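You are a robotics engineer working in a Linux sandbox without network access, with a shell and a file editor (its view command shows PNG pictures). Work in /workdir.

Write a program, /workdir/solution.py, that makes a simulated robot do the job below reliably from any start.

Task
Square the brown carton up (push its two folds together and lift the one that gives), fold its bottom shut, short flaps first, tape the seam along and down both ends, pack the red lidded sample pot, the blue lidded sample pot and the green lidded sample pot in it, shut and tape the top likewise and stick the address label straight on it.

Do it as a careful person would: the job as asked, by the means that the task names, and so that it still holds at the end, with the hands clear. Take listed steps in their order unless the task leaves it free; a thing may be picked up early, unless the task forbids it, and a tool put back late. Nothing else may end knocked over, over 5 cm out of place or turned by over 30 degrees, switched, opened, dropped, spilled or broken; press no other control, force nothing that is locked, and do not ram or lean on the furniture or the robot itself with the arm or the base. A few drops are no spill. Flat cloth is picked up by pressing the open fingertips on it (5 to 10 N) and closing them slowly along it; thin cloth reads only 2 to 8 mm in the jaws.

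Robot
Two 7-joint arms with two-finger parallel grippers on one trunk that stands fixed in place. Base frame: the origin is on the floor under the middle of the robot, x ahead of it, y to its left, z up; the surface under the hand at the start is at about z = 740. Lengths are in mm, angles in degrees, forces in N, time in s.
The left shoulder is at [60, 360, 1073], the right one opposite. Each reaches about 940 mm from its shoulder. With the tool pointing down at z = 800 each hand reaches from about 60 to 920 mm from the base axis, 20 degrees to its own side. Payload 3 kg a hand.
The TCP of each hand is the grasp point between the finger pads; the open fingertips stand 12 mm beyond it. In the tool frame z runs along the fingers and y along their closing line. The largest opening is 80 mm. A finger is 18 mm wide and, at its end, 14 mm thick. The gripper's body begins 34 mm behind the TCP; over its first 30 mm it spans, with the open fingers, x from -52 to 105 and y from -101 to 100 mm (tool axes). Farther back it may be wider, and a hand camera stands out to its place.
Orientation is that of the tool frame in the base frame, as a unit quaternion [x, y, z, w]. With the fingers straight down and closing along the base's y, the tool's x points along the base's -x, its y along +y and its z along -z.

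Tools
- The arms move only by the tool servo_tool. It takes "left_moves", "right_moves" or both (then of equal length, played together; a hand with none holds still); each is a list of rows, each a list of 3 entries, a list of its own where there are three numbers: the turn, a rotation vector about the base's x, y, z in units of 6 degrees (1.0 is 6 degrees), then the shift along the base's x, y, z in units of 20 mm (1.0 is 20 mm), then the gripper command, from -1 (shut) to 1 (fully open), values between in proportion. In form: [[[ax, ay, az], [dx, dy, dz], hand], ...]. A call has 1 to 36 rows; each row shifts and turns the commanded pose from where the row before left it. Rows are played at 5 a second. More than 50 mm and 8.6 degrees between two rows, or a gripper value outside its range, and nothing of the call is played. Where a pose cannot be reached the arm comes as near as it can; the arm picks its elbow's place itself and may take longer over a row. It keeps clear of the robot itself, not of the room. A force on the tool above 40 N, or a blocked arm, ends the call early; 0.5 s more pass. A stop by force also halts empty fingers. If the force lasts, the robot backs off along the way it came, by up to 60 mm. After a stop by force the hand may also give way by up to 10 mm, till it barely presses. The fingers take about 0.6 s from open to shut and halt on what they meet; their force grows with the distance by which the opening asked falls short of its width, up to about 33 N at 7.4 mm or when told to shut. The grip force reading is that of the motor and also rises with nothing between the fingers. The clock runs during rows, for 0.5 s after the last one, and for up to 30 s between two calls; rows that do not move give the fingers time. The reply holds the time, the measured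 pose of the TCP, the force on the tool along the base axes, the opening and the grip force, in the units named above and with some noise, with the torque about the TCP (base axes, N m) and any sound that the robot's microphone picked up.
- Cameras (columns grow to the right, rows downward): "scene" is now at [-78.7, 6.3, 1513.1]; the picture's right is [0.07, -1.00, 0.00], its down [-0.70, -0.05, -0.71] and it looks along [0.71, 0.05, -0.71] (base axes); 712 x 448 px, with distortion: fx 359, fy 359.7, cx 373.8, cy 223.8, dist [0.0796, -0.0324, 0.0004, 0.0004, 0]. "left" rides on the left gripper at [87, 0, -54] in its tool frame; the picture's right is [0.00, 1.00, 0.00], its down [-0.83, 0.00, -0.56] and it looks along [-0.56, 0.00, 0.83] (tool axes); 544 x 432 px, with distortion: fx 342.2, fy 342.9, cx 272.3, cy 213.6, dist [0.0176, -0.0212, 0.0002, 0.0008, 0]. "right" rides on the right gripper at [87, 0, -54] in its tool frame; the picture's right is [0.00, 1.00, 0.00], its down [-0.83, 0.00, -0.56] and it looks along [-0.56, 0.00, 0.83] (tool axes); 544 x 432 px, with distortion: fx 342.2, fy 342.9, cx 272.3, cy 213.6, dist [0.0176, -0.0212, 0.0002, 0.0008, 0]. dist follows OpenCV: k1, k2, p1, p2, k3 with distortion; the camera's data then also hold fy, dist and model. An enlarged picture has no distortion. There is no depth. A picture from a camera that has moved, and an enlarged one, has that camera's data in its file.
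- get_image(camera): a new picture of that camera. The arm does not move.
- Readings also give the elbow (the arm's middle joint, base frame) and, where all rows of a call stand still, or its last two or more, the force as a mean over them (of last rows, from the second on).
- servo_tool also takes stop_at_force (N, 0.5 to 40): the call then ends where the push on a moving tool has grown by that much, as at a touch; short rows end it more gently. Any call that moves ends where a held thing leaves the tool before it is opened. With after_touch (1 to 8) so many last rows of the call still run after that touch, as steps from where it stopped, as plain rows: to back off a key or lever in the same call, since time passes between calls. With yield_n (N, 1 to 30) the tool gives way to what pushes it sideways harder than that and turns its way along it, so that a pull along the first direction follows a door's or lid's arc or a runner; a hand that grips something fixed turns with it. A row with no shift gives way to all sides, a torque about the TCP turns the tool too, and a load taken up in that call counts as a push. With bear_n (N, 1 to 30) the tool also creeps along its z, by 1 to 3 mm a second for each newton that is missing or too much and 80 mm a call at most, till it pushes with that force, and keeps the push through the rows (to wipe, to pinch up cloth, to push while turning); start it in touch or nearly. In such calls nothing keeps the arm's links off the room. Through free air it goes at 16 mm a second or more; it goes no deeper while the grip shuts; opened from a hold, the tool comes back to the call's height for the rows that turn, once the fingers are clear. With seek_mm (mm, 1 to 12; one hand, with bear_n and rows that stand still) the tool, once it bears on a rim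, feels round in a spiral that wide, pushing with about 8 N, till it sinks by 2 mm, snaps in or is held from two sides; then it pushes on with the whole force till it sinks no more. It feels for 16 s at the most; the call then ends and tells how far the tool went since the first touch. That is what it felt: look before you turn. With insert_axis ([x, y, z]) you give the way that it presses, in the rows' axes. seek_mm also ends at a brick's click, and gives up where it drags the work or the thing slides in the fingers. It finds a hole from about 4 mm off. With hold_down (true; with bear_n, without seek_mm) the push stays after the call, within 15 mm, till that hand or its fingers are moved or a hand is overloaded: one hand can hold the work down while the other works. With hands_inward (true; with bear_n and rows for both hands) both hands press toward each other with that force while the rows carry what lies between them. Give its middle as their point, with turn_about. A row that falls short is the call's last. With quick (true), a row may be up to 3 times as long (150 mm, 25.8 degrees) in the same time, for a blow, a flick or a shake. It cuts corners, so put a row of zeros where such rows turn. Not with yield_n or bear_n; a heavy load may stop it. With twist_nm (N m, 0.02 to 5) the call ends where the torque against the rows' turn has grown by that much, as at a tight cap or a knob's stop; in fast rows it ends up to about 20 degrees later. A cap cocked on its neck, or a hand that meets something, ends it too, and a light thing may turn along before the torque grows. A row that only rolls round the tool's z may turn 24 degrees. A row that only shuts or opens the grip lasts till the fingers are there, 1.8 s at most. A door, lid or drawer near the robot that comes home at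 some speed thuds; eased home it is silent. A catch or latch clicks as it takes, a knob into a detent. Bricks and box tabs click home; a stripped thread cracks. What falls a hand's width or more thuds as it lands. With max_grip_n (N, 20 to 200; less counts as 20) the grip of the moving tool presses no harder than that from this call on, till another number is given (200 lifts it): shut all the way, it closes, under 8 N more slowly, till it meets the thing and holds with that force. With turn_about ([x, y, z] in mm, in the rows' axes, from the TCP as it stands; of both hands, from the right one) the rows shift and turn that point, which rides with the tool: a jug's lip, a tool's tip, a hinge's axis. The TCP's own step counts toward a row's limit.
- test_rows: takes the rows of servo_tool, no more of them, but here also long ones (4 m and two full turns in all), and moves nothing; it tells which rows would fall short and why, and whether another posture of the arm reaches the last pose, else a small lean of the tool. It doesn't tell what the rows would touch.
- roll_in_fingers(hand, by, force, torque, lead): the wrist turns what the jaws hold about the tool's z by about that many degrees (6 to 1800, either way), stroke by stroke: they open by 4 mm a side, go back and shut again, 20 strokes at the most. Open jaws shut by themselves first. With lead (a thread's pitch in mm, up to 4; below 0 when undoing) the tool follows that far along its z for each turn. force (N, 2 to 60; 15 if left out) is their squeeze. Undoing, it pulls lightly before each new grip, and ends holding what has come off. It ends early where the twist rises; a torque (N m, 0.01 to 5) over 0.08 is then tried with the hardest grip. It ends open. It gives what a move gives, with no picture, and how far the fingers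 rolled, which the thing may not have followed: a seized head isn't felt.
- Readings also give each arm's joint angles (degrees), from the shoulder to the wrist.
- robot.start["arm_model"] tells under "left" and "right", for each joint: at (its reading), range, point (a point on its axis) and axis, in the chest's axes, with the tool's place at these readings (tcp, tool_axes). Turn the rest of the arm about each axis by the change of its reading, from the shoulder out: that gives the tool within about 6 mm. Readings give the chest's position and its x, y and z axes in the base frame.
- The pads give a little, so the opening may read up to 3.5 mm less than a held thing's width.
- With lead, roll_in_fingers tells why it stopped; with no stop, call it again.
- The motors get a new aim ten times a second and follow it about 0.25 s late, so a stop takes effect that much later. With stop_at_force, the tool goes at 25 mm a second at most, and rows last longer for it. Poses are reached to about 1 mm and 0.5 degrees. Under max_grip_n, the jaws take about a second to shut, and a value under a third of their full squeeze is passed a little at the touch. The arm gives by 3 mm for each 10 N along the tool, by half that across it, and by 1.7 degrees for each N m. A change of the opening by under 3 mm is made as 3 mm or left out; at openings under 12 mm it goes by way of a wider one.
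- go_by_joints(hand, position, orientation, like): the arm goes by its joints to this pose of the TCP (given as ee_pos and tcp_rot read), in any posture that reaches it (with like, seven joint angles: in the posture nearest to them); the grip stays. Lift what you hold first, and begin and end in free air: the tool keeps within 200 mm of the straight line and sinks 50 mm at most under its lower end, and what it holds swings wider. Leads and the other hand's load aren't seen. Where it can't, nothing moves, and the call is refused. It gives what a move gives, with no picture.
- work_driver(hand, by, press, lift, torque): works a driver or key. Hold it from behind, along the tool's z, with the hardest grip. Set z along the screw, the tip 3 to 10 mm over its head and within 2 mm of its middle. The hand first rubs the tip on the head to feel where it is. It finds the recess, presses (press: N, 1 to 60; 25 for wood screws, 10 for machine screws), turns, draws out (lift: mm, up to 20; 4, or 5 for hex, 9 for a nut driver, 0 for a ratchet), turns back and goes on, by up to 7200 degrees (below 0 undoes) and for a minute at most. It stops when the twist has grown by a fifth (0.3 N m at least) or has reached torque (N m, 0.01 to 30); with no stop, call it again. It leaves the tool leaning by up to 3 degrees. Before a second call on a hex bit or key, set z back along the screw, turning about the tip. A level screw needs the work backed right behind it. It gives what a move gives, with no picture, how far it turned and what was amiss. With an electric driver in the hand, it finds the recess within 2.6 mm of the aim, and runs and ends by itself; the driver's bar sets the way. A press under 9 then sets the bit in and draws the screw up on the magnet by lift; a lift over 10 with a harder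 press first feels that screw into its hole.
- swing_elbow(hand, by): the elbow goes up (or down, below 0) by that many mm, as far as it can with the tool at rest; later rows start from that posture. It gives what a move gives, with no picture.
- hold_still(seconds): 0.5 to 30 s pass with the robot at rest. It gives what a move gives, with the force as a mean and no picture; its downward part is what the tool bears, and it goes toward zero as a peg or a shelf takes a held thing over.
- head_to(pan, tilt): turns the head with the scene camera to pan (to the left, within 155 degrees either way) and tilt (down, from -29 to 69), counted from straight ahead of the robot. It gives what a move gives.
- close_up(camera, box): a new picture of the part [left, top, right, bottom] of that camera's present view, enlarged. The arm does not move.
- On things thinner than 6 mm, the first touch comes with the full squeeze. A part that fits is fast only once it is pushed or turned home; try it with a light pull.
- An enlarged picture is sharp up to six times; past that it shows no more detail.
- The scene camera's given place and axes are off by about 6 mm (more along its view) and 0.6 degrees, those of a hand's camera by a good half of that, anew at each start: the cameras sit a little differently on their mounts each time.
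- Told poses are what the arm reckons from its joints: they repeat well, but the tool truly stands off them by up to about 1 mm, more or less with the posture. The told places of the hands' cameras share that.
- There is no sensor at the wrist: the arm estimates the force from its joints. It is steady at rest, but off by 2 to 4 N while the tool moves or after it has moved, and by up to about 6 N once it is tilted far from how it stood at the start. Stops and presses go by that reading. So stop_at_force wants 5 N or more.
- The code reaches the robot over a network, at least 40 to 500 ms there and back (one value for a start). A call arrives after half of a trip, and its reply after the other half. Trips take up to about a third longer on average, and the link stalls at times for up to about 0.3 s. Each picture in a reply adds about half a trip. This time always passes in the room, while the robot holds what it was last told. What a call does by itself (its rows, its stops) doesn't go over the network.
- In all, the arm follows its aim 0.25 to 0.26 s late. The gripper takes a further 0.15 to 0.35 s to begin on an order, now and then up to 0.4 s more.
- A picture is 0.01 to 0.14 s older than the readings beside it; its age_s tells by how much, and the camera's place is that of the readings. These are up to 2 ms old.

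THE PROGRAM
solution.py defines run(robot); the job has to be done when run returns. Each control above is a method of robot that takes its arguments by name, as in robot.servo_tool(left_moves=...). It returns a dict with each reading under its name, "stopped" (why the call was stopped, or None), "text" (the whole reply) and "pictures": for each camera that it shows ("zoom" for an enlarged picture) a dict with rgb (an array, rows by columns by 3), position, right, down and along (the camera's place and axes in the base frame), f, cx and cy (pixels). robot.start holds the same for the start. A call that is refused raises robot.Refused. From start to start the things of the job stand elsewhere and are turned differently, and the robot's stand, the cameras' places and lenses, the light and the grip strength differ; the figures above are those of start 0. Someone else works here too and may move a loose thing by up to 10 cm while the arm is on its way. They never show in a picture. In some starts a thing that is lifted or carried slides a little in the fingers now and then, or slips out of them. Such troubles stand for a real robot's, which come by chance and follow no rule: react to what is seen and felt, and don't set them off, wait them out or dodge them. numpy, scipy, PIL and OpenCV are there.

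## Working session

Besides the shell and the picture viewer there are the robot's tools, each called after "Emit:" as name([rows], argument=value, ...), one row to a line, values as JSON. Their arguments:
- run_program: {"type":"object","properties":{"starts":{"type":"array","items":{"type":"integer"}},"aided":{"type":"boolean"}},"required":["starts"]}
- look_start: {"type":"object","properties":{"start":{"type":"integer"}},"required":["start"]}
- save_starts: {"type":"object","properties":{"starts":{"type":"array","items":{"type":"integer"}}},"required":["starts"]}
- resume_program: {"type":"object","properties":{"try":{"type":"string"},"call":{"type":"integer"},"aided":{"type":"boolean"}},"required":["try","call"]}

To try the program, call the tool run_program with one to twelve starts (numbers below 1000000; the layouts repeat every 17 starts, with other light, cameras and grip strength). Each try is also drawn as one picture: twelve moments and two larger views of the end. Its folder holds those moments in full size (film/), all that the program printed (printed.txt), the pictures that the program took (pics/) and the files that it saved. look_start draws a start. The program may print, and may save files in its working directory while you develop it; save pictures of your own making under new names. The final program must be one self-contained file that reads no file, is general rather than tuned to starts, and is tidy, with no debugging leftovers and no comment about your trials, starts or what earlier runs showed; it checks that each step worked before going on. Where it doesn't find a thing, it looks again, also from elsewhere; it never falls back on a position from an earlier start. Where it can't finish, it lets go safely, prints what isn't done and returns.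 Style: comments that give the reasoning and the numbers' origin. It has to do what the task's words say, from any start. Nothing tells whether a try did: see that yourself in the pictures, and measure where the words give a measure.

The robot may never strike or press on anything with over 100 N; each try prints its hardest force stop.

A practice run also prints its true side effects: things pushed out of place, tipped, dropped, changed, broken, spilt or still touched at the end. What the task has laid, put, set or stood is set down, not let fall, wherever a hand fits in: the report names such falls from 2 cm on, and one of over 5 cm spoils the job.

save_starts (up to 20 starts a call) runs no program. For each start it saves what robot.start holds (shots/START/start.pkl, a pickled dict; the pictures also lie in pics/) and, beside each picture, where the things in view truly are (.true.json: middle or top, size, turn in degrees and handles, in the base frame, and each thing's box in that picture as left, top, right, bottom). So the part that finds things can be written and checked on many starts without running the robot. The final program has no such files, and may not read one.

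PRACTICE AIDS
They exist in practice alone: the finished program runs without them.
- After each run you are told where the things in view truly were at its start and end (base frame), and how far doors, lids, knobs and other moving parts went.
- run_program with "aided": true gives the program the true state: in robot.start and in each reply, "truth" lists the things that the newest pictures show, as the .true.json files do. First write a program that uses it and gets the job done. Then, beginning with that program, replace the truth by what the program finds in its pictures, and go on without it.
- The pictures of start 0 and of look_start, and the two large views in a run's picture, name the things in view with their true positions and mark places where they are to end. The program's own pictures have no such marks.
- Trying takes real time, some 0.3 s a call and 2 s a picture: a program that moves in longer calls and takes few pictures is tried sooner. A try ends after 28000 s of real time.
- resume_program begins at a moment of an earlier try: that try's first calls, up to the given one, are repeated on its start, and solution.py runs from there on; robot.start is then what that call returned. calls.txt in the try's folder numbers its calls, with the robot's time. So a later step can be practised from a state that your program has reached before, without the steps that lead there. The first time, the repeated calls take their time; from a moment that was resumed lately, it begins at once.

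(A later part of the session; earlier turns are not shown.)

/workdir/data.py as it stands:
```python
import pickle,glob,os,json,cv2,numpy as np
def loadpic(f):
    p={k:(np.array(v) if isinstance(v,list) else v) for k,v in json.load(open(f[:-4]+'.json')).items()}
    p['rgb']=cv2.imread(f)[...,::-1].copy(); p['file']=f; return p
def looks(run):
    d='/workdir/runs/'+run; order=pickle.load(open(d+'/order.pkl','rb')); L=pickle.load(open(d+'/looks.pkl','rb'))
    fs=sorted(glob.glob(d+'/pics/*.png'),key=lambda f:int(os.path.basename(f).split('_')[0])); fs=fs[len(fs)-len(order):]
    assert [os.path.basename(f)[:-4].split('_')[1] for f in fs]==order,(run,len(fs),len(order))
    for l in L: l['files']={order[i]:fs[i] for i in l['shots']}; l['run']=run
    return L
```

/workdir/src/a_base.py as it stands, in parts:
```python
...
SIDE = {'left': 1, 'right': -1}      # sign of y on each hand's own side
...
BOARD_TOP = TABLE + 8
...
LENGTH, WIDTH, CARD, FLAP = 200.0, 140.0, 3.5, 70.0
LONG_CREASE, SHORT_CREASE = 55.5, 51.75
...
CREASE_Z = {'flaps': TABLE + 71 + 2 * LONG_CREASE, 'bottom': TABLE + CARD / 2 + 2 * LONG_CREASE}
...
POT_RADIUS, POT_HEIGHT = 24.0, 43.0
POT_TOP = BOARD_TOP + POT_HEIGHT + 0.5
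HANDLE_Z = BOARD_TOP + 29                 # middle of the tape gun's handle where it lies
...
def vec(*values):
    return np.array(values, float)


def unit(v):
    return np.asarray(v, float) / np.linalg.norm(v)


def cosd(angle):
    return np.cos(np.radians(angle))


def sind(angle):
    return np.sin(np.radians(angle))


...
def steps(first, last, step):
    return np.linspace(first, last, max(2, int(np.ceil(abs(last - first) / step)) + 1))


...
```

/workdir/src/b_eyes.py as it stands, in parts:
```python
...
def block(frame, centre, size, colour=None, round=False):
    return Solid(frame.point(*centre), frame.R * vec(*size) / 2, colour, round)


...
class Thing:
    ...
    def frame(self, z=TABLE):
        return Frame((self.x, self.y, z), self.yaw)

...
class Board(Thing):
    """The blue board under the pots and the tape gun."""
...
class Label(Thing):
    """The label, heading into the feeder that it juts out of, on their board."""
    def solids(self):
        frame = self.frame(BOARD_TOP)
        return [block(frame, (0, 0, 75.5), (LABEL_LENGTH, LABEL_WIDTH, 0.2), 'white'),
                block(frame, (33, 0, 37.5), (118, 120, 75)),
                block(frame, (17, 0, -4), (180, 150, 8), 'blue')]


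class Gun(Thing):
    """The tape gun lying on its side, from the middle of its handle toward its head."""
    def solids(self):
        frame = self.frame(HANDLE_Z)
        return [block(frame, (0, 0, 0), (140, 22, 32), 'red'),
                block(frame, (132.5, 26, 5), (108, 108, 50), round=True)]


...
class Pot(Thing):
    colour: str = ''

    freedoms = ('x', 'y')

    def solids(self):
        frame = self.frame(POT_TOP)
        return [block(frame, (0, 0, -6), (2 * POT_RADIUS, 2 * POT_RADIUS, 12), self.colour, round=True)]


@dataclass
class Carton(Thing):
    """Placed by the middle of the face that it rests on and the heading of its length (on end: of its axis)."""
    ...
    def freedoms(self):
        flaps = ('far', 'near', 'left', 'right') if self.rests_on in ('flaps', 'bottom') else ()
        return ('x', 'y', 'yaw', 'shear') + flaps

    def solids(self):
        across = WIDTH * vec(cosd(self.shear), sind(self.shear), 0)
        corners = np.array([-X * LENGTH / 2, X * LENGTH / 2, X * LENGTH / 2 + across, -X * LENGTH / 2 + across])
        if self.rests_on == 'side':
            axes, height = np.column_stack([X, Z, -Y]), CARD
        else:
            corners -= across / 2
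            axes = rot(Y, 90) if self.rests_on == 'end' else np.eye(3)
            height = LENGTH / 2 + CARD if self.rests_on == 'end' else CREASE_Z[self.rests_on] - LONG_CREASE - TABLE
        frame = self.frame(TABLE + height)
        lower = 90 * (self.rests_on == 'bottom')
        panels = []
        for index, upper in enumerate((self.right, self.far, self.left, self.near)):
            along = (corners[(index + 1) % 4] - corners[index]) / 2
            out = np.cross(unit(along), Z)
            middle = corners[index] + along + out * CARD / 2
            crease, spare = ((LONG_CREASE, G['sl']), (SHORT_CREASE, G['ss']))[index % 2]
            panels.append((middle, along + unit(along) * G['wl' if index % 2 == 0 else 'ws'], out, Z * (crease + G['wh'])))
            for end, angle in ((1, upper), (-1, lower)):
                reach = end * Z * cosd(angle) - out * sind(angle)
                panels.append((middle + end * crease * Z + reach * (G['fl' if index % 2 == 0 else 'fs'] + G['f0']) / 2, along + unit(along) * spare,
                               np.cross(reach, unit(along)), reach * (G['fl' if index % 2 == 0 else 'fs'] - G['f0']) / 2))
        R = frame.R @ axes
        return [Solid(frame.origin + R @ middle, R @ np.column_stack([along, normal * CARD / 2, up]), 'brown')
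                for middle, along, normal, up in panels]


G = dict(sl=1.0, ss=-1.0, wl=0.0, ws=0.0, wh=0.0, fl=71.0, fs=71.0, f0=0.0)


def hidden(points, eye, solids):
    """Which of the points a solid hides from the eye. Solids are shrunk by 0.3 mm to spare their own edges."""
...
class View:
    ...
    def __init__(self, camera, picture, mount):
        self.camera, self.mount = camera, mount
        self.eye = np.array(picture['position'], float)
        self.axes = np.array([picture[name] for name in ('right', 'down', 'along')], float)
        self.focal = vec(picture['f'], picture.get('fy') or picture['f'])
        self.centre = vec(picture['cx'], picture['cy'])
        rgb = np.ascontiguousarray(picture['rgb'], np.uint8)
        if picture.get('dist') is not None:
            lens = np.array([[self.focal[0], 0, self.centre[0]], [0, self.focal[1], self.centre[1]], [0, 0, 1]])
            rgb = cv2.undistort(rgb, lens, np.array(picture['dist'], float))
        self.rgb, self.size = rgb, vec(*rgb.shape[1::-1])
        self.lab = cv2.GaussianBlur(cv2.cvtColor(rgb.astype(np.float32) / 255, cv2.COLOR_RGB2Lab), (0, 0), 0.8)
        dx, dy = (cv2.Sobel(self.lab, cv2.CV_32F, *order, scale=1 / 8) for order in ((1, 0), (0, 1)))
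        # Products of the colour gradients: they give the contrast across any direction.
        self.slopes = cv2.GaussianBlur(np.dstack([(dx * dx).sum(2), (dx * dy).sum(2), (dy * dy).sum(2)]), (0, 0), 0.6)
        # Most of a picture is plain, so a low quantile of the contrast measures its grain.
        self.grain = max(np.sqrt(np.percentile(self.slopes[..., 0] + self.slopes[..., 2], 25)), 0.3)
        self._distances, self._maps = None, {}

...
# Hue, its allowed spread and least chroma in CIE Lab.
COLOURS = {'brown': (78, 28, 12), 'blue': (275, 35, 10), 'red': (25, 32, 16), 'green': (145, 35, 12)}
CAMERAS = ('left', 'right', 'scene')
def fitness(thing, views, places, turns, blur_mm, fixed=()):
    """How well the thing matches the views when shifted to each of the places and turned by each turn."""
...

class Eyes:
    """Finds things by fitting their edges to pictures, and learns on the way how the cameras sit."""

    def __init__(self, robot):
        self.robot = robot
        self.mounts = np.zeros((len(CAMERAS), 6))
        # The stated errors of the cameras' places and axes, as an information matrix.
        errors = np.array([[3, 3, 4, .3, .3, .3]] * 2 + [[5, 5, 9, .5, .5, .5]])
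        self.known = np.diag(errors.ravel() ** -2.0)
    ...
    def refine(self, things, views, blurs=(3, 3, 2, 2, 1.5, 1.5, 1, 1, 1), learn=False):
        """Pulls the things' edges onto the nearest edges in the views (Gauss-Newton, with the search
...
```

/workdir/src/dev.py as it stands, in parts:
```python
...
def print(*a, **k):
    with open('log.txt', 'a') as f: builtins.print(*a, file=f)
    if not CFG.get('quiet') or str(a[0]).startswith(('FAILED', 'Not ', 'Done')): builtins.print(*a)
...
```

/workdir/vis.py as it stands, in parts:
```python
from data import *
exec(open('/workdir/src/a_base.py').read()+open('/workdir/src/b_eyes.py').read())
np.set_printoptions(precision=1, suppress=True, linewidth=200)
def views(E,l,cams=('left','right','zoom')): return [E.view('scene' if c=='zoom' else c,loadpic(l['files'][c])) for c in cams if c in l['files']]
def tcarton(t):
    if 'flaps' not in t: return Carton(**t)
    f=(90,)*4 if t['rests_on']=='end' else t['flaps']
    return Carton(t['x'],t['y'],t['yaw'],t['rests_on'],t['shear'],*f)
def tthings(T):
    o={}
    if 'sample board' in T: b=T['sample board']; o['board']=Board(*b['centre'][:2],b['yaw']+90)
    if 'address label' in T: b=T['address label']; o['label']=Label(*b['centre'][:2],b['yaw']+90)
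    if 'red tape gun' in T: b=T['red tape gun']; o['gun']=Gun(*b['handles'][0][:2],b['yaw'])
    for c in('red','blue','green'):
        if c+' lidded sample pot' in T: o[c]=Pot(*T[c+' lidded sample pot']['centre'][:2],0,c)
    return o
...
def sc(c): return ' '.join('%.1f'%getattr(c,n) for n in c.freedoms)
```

View /workdir/v/m.png

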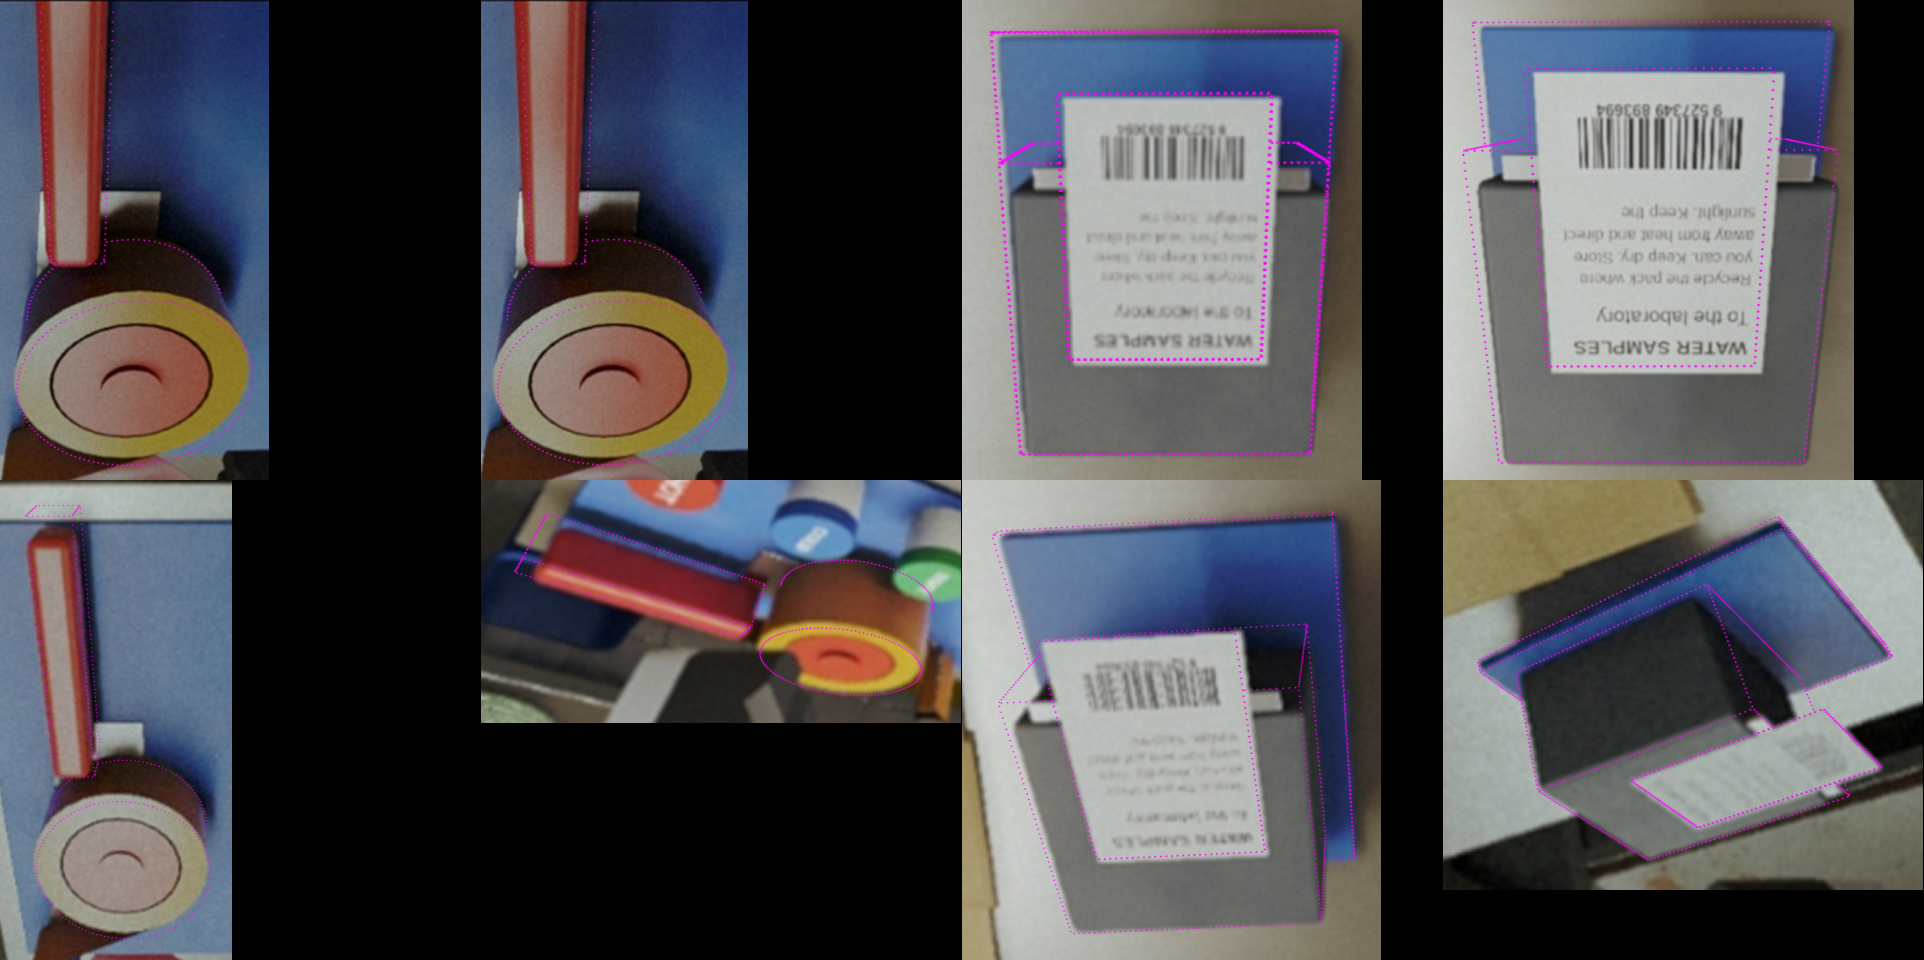

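```bash
cd /workdir; cat > t4.py <<'E'
from vis import *
@dataclass
class Gun2(Thing):
    h0:float=-60; h1:float=70; hw:float=21; hh:float=31; hy:float=0; rx:float=131; ry:float=25; rd:float=108; rt:float=29; ri:float=76
    freedoms=('h0','h1','hw','hh','hy','rx','ry','rd','rt','ri')
    def solids(s):
        f=s.frame(HANDLE_Z)
        return [block(f,((s.h0+s.h1)/2,s.hy,0),(s.h1-s.h0,s.hw,s.hh),'red'),block(f,(s.rx,s.ry,s.rt-25),(s.rd,s.rd,50),round=True),block(f,(s.rx,s.ry,s.rt),(s.ri,s.ri,.2),round=True)]
@dataclass
class Label2(Thing):
    f0:float=-16; f1:float=92; fw:float=118; fh:float=74; lx:float=0; ly:float=0; lw:float=76; ll:float=100; lz:float=75.5; bx:float=17; by:float=0; bl:float=180; bw:float=150
    freedoms=('f0','f1','fw','fh','lx','ly','lw','ll','lz','bx','by','bl','bw')
    def solids(s):
        f=s.frame(BOARD_TOP)
        return [block(f,(s.lx,s.ly,s.lz),(s.ll,s.lw,.2),'white'),block(f,((s.f0+s.f1)/2,0,s.fh/2),(s.f1-s.f0,s.fw,s.fh)),block(f,(s.bx,s.by,-4),(s.bl,s.bw,8),'blue')]
@dataclass
class Pot2(Pot):
    d:float=48; top:float=0; lid:float=12; bd:float=44
    freedoms=('x','y','d','top','lid','bd')
    def solids(s):
        f=s.frame(POT_TOP+s.top)
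        return [block(f,(0,0,-s.lid/2),(s.d,s.d,s.lid),s.colour,round=True),block(f,(0,0,-22),(s.bd,s.bd,43),round=True)]
for r in ['056_start1','056_start3','056_start6','057_start4','057_start5']:
    L=looks(r); E=Eyes(None); V=sum([views(E,l) for l in L[:5]],[]); th=tthings(L[0]['T']); c=tcarton(L[4]['true'])
    out,q=E.refine([c,th['board'],th['red'],th['green'],th['blue']],V,(5,5,4,4,3,3,2,2,1.5,1.5,1,1,1),learn=True)
    for l in L[5:12]:
        if l['kind']=='carton': E.refine([tcarton(l['true'])],views(E,l),learn=True)
    g=th['gun']; la=th['label']
    VG=V+[views(E,l)[0] for l in L if l['kind']=='gun'][:1]; VL=V+[views(E,l)[0] for l in L if l['kind']=='label']
    o,q=E.refine([Gun2(g.x,g.y,g.yaw)],VG); print(r,'gun',sc(o[0]),q*100)
    o,q=E.refine([Label2(la.x,la.y,la.yaw)],VL); print(r,'lab',sc(o[0]),q*100)
    o,q=E.refine([Pot2(th[k].x,th[k].y,0,k) for k in('red','blue','green')],V); print(r,'pot',[(np.round(a.x-th[a.colour].x,1),np.round(a.y-th[a.colour].y,1),sc(a)[12:]) for a in o])
    print(E.mounts*[1,1,1,10,10,10])
E
python3 t4.py
```

```text
056_start1 gun -59.4 69.6 21.1 32.6 -0.7 130.3 26.4 107.9 26.2 75.7 [72.6]
056_start1 lab -15.3 92.8 113.5 73.5 1.3 2.7 76.8 101.3 75.9 17.8 2.1 179.2 149.6 [62.8]
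056_start1 pot [(np.float64(-1.0), np.float64(-1.0), ' 47.3 0.0 11.8 41.3'), (np.float64(-0.2), np.float64(-1.2), ' 46.6 0.2 12.5 41.5'), (np.float64(0.1), np.float64(-1.3), ' 47.5 -0.2 11.5 41.2')]
[[  1.9   0.1  -6.1  -3.2  -2.3  -0.3]
 [  2.2  -1.2   1.1   0.3   1.6   1.3]
 [  0.8   3.6 -10.1  -0.6   2.5  -3. ]]
056_start3 gun -60.3 70.4 21.2 33.2 -1.9 130.2 24.3 107.9 26.2 75.5 [67.1]
056_start3 lab -16.2 92.0 114.8 75.4 1.4 2.3 77.0 101.3 76.2 17.3 1.7 178.1 150.5 [59.2]
056_start3 pot [(np.float64(-0.7), np.float64(-2.1), ' 47.2 -0.2 11.5 41.4'), (np.float64(-0.4), np.float64(-1.3), ' 46.7 -0.2 12.0 41.3'), (np.float64(-0.5), np.float64(-1.6), ' 47.7 -0.4 11.2 41.2')]
[[ 0.4  2.1  0.9 -5.3 -2.9  2. ]
 [ 0.4 -1.6  6.  -1.1 -1.5  1.9]
 [ 1.1 -0.7  4.2 -0.6  5.2 -0.4]]
056_start6 gun -59.0 70.9 19.4 29.8 -1.3 130.0 27.6 107.9 26.8 75.7 [70.1]
056_start6 lab -17.1 90.6 115.8 74.2 0.1 1.2 76.6 100.8 75.5 16.8 0.8 179.1 149.3 [65.6]
056_start6 pot [(np.float64(-0.1), np.float64(-0.6), ' 47.3 -0.3 11.7 41.4'), (np.float64(-0.0), np.float64(-0.9), ' 46.6 -0.1 12.2 41.2'), (np.float64(0.1), np.float64(-1.3), ' 47.5 -0.1 11.5 41.1')]
[[ -0.8  -1.6  -4.5  -3.5  -0.6   0.6]
 [ -1.1   3.9   0.2   2.2   0.6   0.3]
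 [  5.   -2.9 -13.5   1.5   3.2  -1.6]]
057_start4 gun -60.7 69.4 21.2 28.6 0.3 128.6 27.3 107.8 26.1 75.5 [67.4]
057_start4 lab -16.4 92.1 118.4 73.4 0.5 -0.1 76.8 101.2 75.8 16.7 -0.3 178.6 149.7 [63.2]
057_start4 pot [(np.float64(-0.9), np.float64(0.7), ' 47.0 -0.7 11.2 40.8'), (np.float64(-0.9), np.float64(0.1), ' 46.9 -0.4 11.5 40.9'), (np.float64(-0.9), np.float64(0.3), ' 47.5 -0.1 11.2 41.2')]
[[-1.4  1.  -1.  -4.9 -1.   2.5]
 [ 3.   0.5  7.3  0.8 -1.8 -2.6]
 [ 2.  -3.9 -4.2  1.8  2.1 -1. ]]
057_start5 gun -59.1 69.7 21.2 31.4 -0.8 129.6 26.5 108.2 26.2 75.6 [70.9]
057_start5 lab -16.5 92.3 117.7 73.2 1.1 1.1 77.0 101.4 75.0 16.9 0.5 178.3 150.3 [61.]
057_start5 pot [(np.float64(-0.8), np.float64(-1.2), ' 47.4 -0.7 10.8 40.6'), (np.float64(-0.7), np.float64(-1.0), ' 46.5 -0.3 11.7 41.0'), (np.float64(0.0), np.float64(-1.0), ' 47.6 -0.1 11.0 40.9')]
[[-1.7  1.8  3.8 -4.2 -4.   0.9]
 [ 3.3  2.3  1.1  2.5 -2.4  1.8]
 [ 2.  -3.5 -7.2 -1.3  0.   3.1]]
```

```bash
cd /workdir; python3 - <<'E'
import re
s=open('src/b_eyes.py').read()
s=s.replace("""block(frame, (33, 0, 37.5), (118, 120, 75)),
                block(frame, (17, 0, -4), (180, 150, 8), 'blue')]""","""block(frame, (37, 0, 37), (108, 117, 74)),
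                block(frame, (16.5, 0, -4), (179, 150, 8), 'blue')]""")
s=s.replace("""[block(frame, (0, 0, 0), (140, 22, 32), 'red'),
                block(frame, (132.5, 26, 5), (108, 108, 50), round=True)]""","""[block(frame, (5, 0, 0), (130, 21, 31), 'red'),
                block(frame, (130, 27, 1), (108, 108, 50), round=True),
                block(frame, (130, 27, 26), (75.6, 75.6, 0.2), 'red', round=True)]""")
s=s.replace("""    colour: str = ''

    freedoms = ('x', 'y')

    def solids(self):
        frame = self.frame(POT_TOP)
        return [block(frame, (0, 0, -6), (2 * POT_RADIUS, 2 * POT_RADIUS, 12), self.colour, round=True)]
""","""    colour: str = ''
    foot: float = BOARD_TOP

    freedoms = ('x', 'y')

    def solids(self):
        frame = self.frame(self.foot + POT_HEIGHT)
        return [block(frame, (0, 0, -5.5), (47.2, 47.2, 11.5), self.colour, round=True),
                block(frame, (0, 0, -27), (41.2, 41.2, 32), round=True)]
""")
s=s.replace("""        flaps = ('far', 'near', 'left', 'right') if self.rests_on in ('flaps', 'bottom') else ()
        return ('x', 'y', 'yaw', 'shear') + flaps
""","""        shear = ('shear',) if self.shear > FLAT else ()
        flaps = FLAPS if self.rests_on in CREASE_Z else ()
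        return ('x', 'y', 'yaw') + shear + tuple(name for name in flaps if getattr(self, name) != SHUT)
""")
a=s.index("            crease, spare = "); b=s.index("        R = frame.R @ axes")
s=s[:a]+"""            crease, spare = ((LONG_CREASE, 1), (SHORT_CREASE, -1))[index % 2]
            panels.append((middle, along, out, Z * crease))
            for end, angle in ((1, upper), (-1, lower)):
                reach = (end * Z * cosd(angle) - out * sind(angle)) * (FLAP + 1) / 2
                panels.append((middle + end * crease * Z + reach, along + unit(along) * spare,
                               unit(np.cross(reach, along)), reach))
"""+s[b:]
s=s.replace("G = dict(sl=1.0, ss=-1.0, wl=0.0, ws=0.0, wh=0.0, fl=71.0, fs=71.0, f0=0.0)\n\n\n","")
s=s.replace("@dataclass\nclass Carton","FLAPS = ('far', 'near', 'left', 'right')\nFLAT, SHUT = 2.0, 90.0\n\n\n@dataclass\nclass Carton")
s=s.replace("""        self.rgb, self.size = rgb, vec(*rgb.shape[1::-1])
""","""        self.rgb, self.size = rgb, vec(*rgb.shape[1::-1])
        if camera in SIDE:      # the fingertips show from 0.28 focal lengths below the centre
            self.size[1] = self.centre[1] + 0.28 * self.focal[1]
""")
s=s.replace("COLOURS = {'brown': (78, 28, 12), 'blue': (275, 35, 10), 'red': (25, 32, 16), 'green': (145, 35, 12)}",
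"COLOURS = {'brown': (90, 30, 11), 'blue': (268, 40, 5), 'red': (35, 35, 7), 'green': (145, 32, 7)}")
s=s.replace("class Eyes:",'''def search(guess, views, reach, turn=0.0, fixed=()):
    """The best match within reach (along x and y) and turn of the guess: a coarse grid first, then a
    fine one round each of its three best places. Returns the thing and its fitness."""
    def tried(thing, reach, turn, step):
        xs, ys = (np.arange(-int(r / step), int(r / step) + 1) * step for r in np.broadcast_to(reach, 2))
        places = np.array(list(product(xs + thing.x, ys + thing.y)))
        turns = steps(-turn, turn, step / 2) if turn else [0.0]
        score = fitness(thing, views, places, turns, 0.8 * step, fixed)
        while True:
            row, column = np.unravel_index(score.argmax(), score.shape)
            yield replace(thing, x=places[column, 0], y=places[column, 1], yaw=thing.yaw + turns[row]), score.max()
            score[:, np.linalg.norm(places - places[column], axis=1) < 2.5 * step] = -1

    step = 6.0 if isinstance(guess, Pot) else 12.0
    coarse = tried(guess, reach, turn, step)
    return max((next(tried(next(coarse)[0], step, min(turn, step / 2), step / 4)) for _ in range(3)),
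               key=lambda found: found[1])


class Eyes:''')
open('src/b_eyes.py','w').write(s)
E
cat > t5.py <<'E'
from vis import *
import time
RUNS=['056_start1','056_start3','056_start6','057_start4','057_start5','056_start2','057_start7','057_start8','057_start9']
def err(a,b): return np.array([getattr(a,n)-getattr(b,n) for n in b.freedoms if n in a.freedoms])
for r in RUNS:
    L=looks(r); E=Eyes(None); V=views(E,L[0]); th=tthings(L[0]['T']); th['carton']=tcarton(L[4]['true'])
    G=dict(carton=Carton(700,0,-90,'side',FLAT),board=Board(700,0),label=Label(700,0),gun=Gun(700,0),**{c:Pot(700,0,0,c) for c in('red','blue','green')})
    t=time.time(); o=[]
    for k,g in G.items():
        f,s=search(g,V,(200,560),0 if isinstance(g,Pot) else 54); o.append('%s%s %.2f'%(k[:3],np.round(err(f,th[k])).astype(int),s))
    print(r,'%.1f'%(time.time()-t),*o)
E
python3 t5.py
```

```text
056_start1 5.5 car[1 1 0] 0.43 boa[ 3 11  0] 0.47 lab[-1  8  0] 0.49 gun[ 1 -2 -2] 0.41 red[ 1 10] 0.45 blu[ 2 -4] 0.42 gre[ 0 10] 0.43
056_start3 5.7 car[0 7 0] 0.45 boa[-1 10  0] 0.40 lab[-5  4  0] 0.49 gun[ 1  6 -2] 0.43 red[0 6] 0.43 blu[0 9] 0.45 gre[2 9] 0.49
056_start6 5.9 car[-5  2  0] 0.38 boa[-4 -2  0] 0.37 lab[-8  8  0] 0.58 gun[-3  1  0] 0.43 red[-8 16] 0.41 blu[-14 554] 0.38 gre[-2 -2] 0.44
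057_start4 5.8 car[-10   3   0] 0.43 boa[-4 -2 -1] 0.35 lab[-8  1 -1] 0.57 gun[-1  3 -1] 0.43 red[ 164 -122] 0.35 blu[-2  2] 0.42 gre[-13   8] 0.42
057_start5 5.6 car[-1  1  1] 0.47 boa[-2  0  1] 0.41 lab[-3  3  0] 0.58 gun[0 1 0] 0.57 red[0 2] 0.45 blu[-2 -2] 0.48 gre[ 0 -2] 0.53
056_start2 5.7 car[-1  4 -1] 0.47 boa[0 8 0] 0.42 lab[-6  2  2] 0.49 gun[ 0  5 -2] 0.51 red[-2  6] 0.48 blu[0 0] 0.41 gre[ 1 -1] 0.48
057_start7 5.8 car[10 -2 -1] 0.45 boa[1 5 2] 0.42 lab[-4 -2  0] 0.56 gun[4 2 0] 0.64 red[2 5] 0.63 blu[1 6] 0.53 gre[3 5] 0.66
057_start8 5.5 car[ 5 -6  1] 0.45 boa[-7 -8  1] 0.31 lab[0 3 0] 0.47 gun[ 13 -18   4] 0.37 red[  8 -11] 0.42 blu[-8 -1] 0.41 gre[-7 -2] 0.50
057_start9 5.4 car[5 3 1] 0.46 boa[-7 -1 -1] 0.42 lab[4 4 0] 0.64 gun[9 0 0] 0.49 red[-8  0] 0.38 blu[8 1] 0.47 gre[-8  0] 0.51
```

```bash
cd /workdir; cat > t6.py <<'E'
from vis import *
import time,sys
RUNS=['056_start1','056_start3','056_start6','057_start4','057_start5','056_start2','057_start7','057_start8','057_start9']
def err(a,b): return np.array([getattr(a,n)-getattr(b,n) for n in b.freedoms if n in a.freedoms])
def calib(L):
    E=Eyes(None); V=views(E,L[0]); G=[Carton(700,0,-90,'side',FLAT),Board(700,0),Label(700,0)]
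    th=[search(g,V,(200,560),54)[0] for g in G]
    th,q=E.refine(th,V,(8,8,6,6,4,4,3,3))
    V=sum([views(E,l) for l in L[:5]],[])
    th,q=E.refine(th,V,(8,6,5,4,3,3,2,2,1.5,1.5,1,1,1),learn=True)
    return E,th,q,V
if __name__=='__main__':
  for r in RUNS:
    L=looks(r); tt=tthings(L[0]['T']); tt['carton']=tcarton(L[4]['true'])
    E,th,q,V=calib(L); o=['%s%s %.2f'%(k[:3],err(f,tt[k]),s) for k,f,s in zip(('carton','board','label'),th,q)]
    G=dict(gun=Gun(700,0),**{c:Pot(700,0,0,c) for c in('red','blue','green')})
    for k,g in G.items():
        f,s=search(g,V[:3],(200,560),0 if isinstance(g,Pot) else 54); (f,),(q,)=E.refine([f],V[:3]); o.append('%s%s %.2f %.2f'%(k[:3],err(f,tt[k]),s,q))
    print(r,*o); pickle.dump((E.mounts,E.known),open('v/cal_%s.pkl'%r,'wb'))
E
python3 t6.py
```

```text
056_start1 car[-0.4  0.6 -0.2] 0.37 boa[-1.  -0.2  0.1] 0.69 lab[-0.2  1.9  0.4] 0.65 gun[-1.1  0.1  0. ] 0.59 0.76 red[-1.6 -0.6] 0.66 0.68 blu[-1.1 -0.5] 0.59 0.68 gre[-1.4 -0.6] 0.72 0.70
056_start3 car[-0.3  2.   0.1] 0.38 boa[-1.1 -0.6 -0.1] 0.67 lab[-0.5  1.8 -0.4] 0.64 gun[-0.9  1.6 -1.7] 0.45 0.62 red[-0.8 -1.6] 0.59 0.68 blu[-0.5 -0.5] 0.62 0.64 gre[-0.8 -0.9] 0.69 0.70
056_start6 car[ 0.4 -1.1 -0.1] 0.38 boa[-0.7 -0.4  0.4] 0.67 lab[0.6 0.2 0.1] 0.63 gun[-0.4 -0.8  0.3] 0.63 0.69 red[-0.4 -0.5] 0.62 0.67 blu[-0.6 -0.6] 0.54 0.66 gre[-0.9 -1.2] 0.71 0.70
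057_start4 car[ 0.1 -0.5 -0.3] 0.36 boa[-1.8 -0.1 -0.1] 0.66 lab[ 0.2 -0.6 -0.2] 0.63 gun[-1.8 -0.6  0.1] 0.56 0.66 red[-0.8  0.5] 0.55 0.71 blu[-1.  -0.3] 0.61 0.63 gre[-1.2 -0.1] 0.66 0.66
057_start5 car[ 0.5 -0.2 -0.2] 0.40 boa[-0.9 -0.5  0.2] 0.64 lab[-0.3  0.1 -0.4] 0.63 gun[-1.  -0.4  0.1] 0.63 0.71 red[-1.2 -0.9] 0.61 0.69 blu[-1.2 -0.5] 0.63 0.67 gre[-0.3 -0.5] 0.70 0.70
056_start2 car[-0.8  0.4  0.2] 0.40 boa[-0.2  1.2  0.2] 0.68 lab[-0.4  1.2  0.3] 0.66 gun[ 0.1  0.7 -0. ] 0.64 0.77 red[-0.3  0.2] 0.68 0.70 blu[-0.6  0.4] 0.61 0.67 gre[-1.2  0.4] 0.73 0.70
057_start7 car[ 0.  -1.4 -0.3] 0.36 boa[-1.3 -0.4  0.4] 0.69 lab[ 0.2 -0.5 -0.3] 0.66 gun[-1.7  0.6 -0.6] 0.66 0.71 red[-1.3  0.4] 0.71 0.73 blu[-1.7  0.7] 0.54 0.69 gre[-1.8 -0.3] 0.70 0.70
057_start8 car[ 0.7 -0.9 -0.3] 0.38 boa[-1.3 -0.2  0.3] 0.67 lab[ 0.3 -0.3  0.1] 0.63 gun[-1.4 -0.1  0.2] 0.57 0.71 red[-1.2 -1.2] 0.62 0.68 blu[-1.3 -1. ] 0.60 0.67 gre[-1.5 -1.2] 0.71 0.71
057_start9 car[0.1 1.2 0.1] 0.38 boa[ 0.6  0.4 -0.3] 0.66 lab[ 0.1  1.2 -0.3] 0.60 gun[ 0.8  1.2 -0.3] 0.64 0.68 red[-0.  -0.3] 0.60 0.65 blu[0.8 0.3] 0.66 0.68 gre[0.5 0.4] 0.72 0.69
```

```bash
cd /workdir; cat > t7.py <<'E'
from t6 import *
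rng=np.random.default_rng(0)
tab={}
for r in RUNS:
    L=looks(r); E=Eyes(None); E.mounts[:],E.known=pickle.load(open('v/cal_%s.pkl'%r,'rb'))
    for i,l in enumerate(L):
        if l['kind']!='carton' or i<5: continue
        V=views(E,l); t=tcarton(l['true']); g=tcarton(l['guess'])
        g=replace(g,**{n:SHUT if getattr(g,n)>85 else getattr(g,n) for n in FLAPS})
        t0=time.time(); f,s=search(g,V,36,12); (f,),(q,)=E.refine([f],V,(5,4,3,3,2,2,1.5,1,1),learn=True)
        e=np.array([getattr(f,n)-getattr(t,n) for n in('x','y','yaw','shear')+FLAPS])
        tab.setdefault((l['stage'][:22],t.rests_on),[]).append((r[-1],e,s,q,np.array([getattr(t,n) for n in('shear',)+FLAPS]),time.time()-t0))
for k,v in tab.items():
    print(k,'fit',np.array([x[2] for x in v])*100,'q',np.array([x[3] for x in v])*100,'t %.1f'%v[0][5])
    e=np.array([x[1] for x in v]); print('   med',np.median(e,0),'max',abs(e).max(0),'true',np.median([x[4] for x in v],0))
    for x in v:
        if abs(x[1][:3]).max()>2.5 or abs(x[1][3])>3: print('     ',x[0],x[1],x[4])
E
python3 t7.py
```

```text
('slide the carton clear', 'side') fit [82.7 80.3 76.7 75.7 87.1 88.  83.9 86.  83.1] q [42.8 42.6 41.8 38.9 43.5 46.6 42.7 43.4 45. ] t 0.6
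   med [-0.2 -0.4 -0.1  0.   0.   0.   0.   0. ] max [0.9 1.6 0.3 0.  0.  0.  0.  0. ] true [2. 0. 0. 0. 0.]
('square the carton', 'side') fit [86.4 75.9 75.6 78.9 86.4 71.3 84.6 80.6] q [41.  40.8 39.7 37.8 42.8 40.7 41.6 41.9] t 0.6
   med [-0.3 -0.3 -0.1 -0.   0.   0.   0.   0. ] max [0.8 1.5 0.4 0.2 0.  0.  0.  0. ] true [34.4  0.   0.   0.   0. ]
('set the folds', 'side') fit [75.2 76.1 72.8 73.1 73.2 75.7 27.4 70.9] q [48.  44.6 46.1 43.9 47.6 48.9  6.1 46.7] t 0.5
   med [-0.6  0.1 -0.1  0.1  0.   0.   0.   0. ] max [  0.9 148.7  11.1  40.    0.    0.    0.    0. ] true [80.1  0.   0.   0.   0. ]
      8 [   0.8 -148.7   11.1   40.     0.     0.     0.     0. ] [38.  0.  0.  0.  0.]
('stand the carton botto', 'flaps') fit [58.5 52.  61.4 63.8 58.5 72.4 25.2 67.3] q [36.6 34.5 37.  34.6 35.3 38.1  6.6 35.9] t 0.6
   med [ 0.4 -0.2 -0.1 -0.  -0.5  0.3 -0.6 -0. ] max [ 12.2 148.5   3.3  93.6   6.9   3.3   1.3   5.3] true [88.8  0.   0.   0.1  0. ]
      8 [  12.2 -148.5   -3.3  -93.6   -6.9    3.3    1.3   -5.3] [180.   0.   0.   0.   0.]
('fold the short bottom ', 'flaps') fit [61.2 52.3 64.7 70.4 58.7 69.9 34.7 63.6] q [38.2 36.9 37.5 35.1 36.8 38.1  6.9 35.5] t 0.6
   med [ 0.2  0.1  0.2 -0.2 -0.7  0.  -0.7 -0.4] max [  7.8   1.    6.4 179.9   2.    2.1   9.3   3.8] true [88.3 90.7 90.   0.1  0. ]
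      8 [  7.8  -1.    6.4 179.9   0.    0.   -9.3   3.8] [ 0.1 90.  90.   0.   0. ]
('turn the carton', 'flaps') fit [70.4 65.6 74.3 75.1 67.1 76.5 74.1] q [40.9 39.2 41.2 40.2 41.8 43.2 41.2] t 0.6
   med [-0.1 -0.5  0.1 -0.4  0.  -0.7 -1.4  0.3] max [0.7 1.3 0.2 0.7 2.1 1.9 1.8 1.4] true [87.3 90.  90.7  0.  -0.1]
('fold the long bottom f', 'flaps') fit [48.  34.8 46.  35.9 41.2 45.5 37.2] q [30.7 17.4 28.4 22.6 27.8 26.1 23.4] t 0.4
   med [-1.6 -0.4  0.2  0.8 -0.1 -0.6 -0.3 -0.3] max [3.2 1.2 0.5 1.5 1.5 1.9 0.4 0.4] true [91.5 90.1 90.6 90.3 90.3]
      4 [-2.7 -0.4  0.   1.4 -0.6 -1.1 -0.4 -0.4] [91.5 90.6 91.1 90.4 90.4]
      7 [-3.2 -0.9  0.4  1.5 -0.9 -1.6 -0.4 -0.4] [88.7 90.9 91.6 90.4 90.4]
('tape the bottom', 'flaps') fit [72.5 63.3 70.9 76.3 67.4 72.3] q [38.4 34.6 37.4 41.5 37.8 37.4] t 0.5
   med [-0.4  0.3 -0.1  0.2 -0.1 -0.5 -0.3 -0.3] max [0.9 0.6 0.2 0.6 1.4 1.9 0.4 0.3] true [91.6 90.2 90.5 90.3 90.3]
('turn the carton over', 'end') fit [70.4 71.3 68.5 72.5 64.7 71.9] q [41.1 43.3 40.3 40.6 40.5 41.1] t 0.5
   med [-0.4  1.6  0.2  0.3  0.   0.   0.   0. ] max [0.8 3.7 0.5 0.4 0.  0.  0.  0. ] true [90. 90. 90. 90. 90.]
      5 [-0.2  3.7  0.4  0.2  0.   0.   0.   0. ] [90. 90. 90. 90. 90.]
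      9 [-0.7  2.8  0.3  0.4  0.   0.   0.   0. ] [90. 90. 90. 90. 90.]
('turn the carton over', 'bottom') fit [65.5 65.1 70.7 73.1 66.4 68.2] q [42.  39.9 41.7 38.  42.8 41.6] t 0.6
   med [-0.2  0.1  0.1 -0.2 -0.3 -0.3 -0.2  0.7] max [0.4 0.7 0.3 0.7 0.9 0.7 0.7 0.9] true [88.4  0.4  0.2  1.4  1.4]
('open the top flaps', 'bottom') fit [84.4 82.6 86.3 86.  83.7 86. ] q [51.8 47.4 52.1 49.3 52.1 53.1] t 0.6
   med [-0.3  0.4 -0.1 -0.1  1.1  0.3 -0.8 -0.1] max [0.6 0.9 0.4 0.2 1.9 0.7 1.9 0.4] true [ 88.3 -52.9 -55.9 -62.9 -63.9]
('pack the pots', 'bottom') fit [79.  78.5 81.4 83.5 82.3] q [50.8 47.  49.9 48.6 51.2] t 0.6
   med [-0.3  0.4 -0.1  0.1  0.9  0.3 -1.1 -0.2] max [0.6 0.7 0.3 0.1 1.6 0.7 1.5 0.6] true [ 88.4 -52.5 -55.8 -62.7 -63.5]
('fold the short top fla', 'bottom') fit [70.3 65.6 71.5 69.4 70.1] q [43.2 45.7 44.7 42.1 43.3] t 0.5
   med [ -0.5   0.2  -0.2   0.1 -21.5  -2.6  -1.1  -0.1] max [ 0.6  0.8  0.3  0.2 23.4  3.   1.8  0.4] true [ 88.4  69.3  69.5 -62.6 -63.4]
('fold the long top flap', 'bottom') fit [55.4 48.3 57.3 51.2 41.3] q [36.7 30.5 34.2 28.1 22.7] t 0.4
   med [-1.5  0.  -0.1  1.1  0.   0.  -0.3 -0.3] max [  3.6   0.7   0.5   2.8   0.3   0.3   0.3 153.5] true [88.5 90.  90.  90.3 90.3]
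      4 [-3.6 -0.7 -0.5  2.8  0.   0.  -0.3 -0.3] [88.5 90.  90.  90.3 90.3]
      5 [ -3.5   0.1  -0.2   1.6   0.    0.   -0.3 153.5] [ 87.5  90.   90.   90.3 -63.5]
('tape the top', 'bottom') fit [74.8 72.6 86.6 75.5 69.5] q [42.9 44.3 53.2 40.7 39.3] t 0.5
   med [-0.8  0.  -0.   0.   0.   0.  -0.3 -0.3] max [ 1.1  0.7  0.3  0.9  1.8  7.2 50.9  0.3] true [88.7 90.  90.  90.3 90.3]
('stick the label', 'bottom') fit [70.2 71.1 82.  72.6 48.6] q [43.  44.7 50.8 41.  42.9] t 0.5
   med [-0.8 -0.3 -0.1 -0.3  0.1  0.1 -0.2 -0.2] max [1.7 0.6 0.4 2.1 1.8 0.3 0.8 0.6] true [88.6 89.9 89.9 90.2 90.2]
('push the carton back f', 'bottom') fit [71.9 75.3 85.1 74.7 78. ] q [45.3 44.6 55.3 41.8 50.3] t 0.5
   med [-0.3  0.  -0.  -0.1  0.1  0.1 -0.3 -0.2] max [0.5 0.7 0.2 0.8 1.8 0.5 0.3 0.6] true [88.7 89.9 89.9 90.2 90.2]
```

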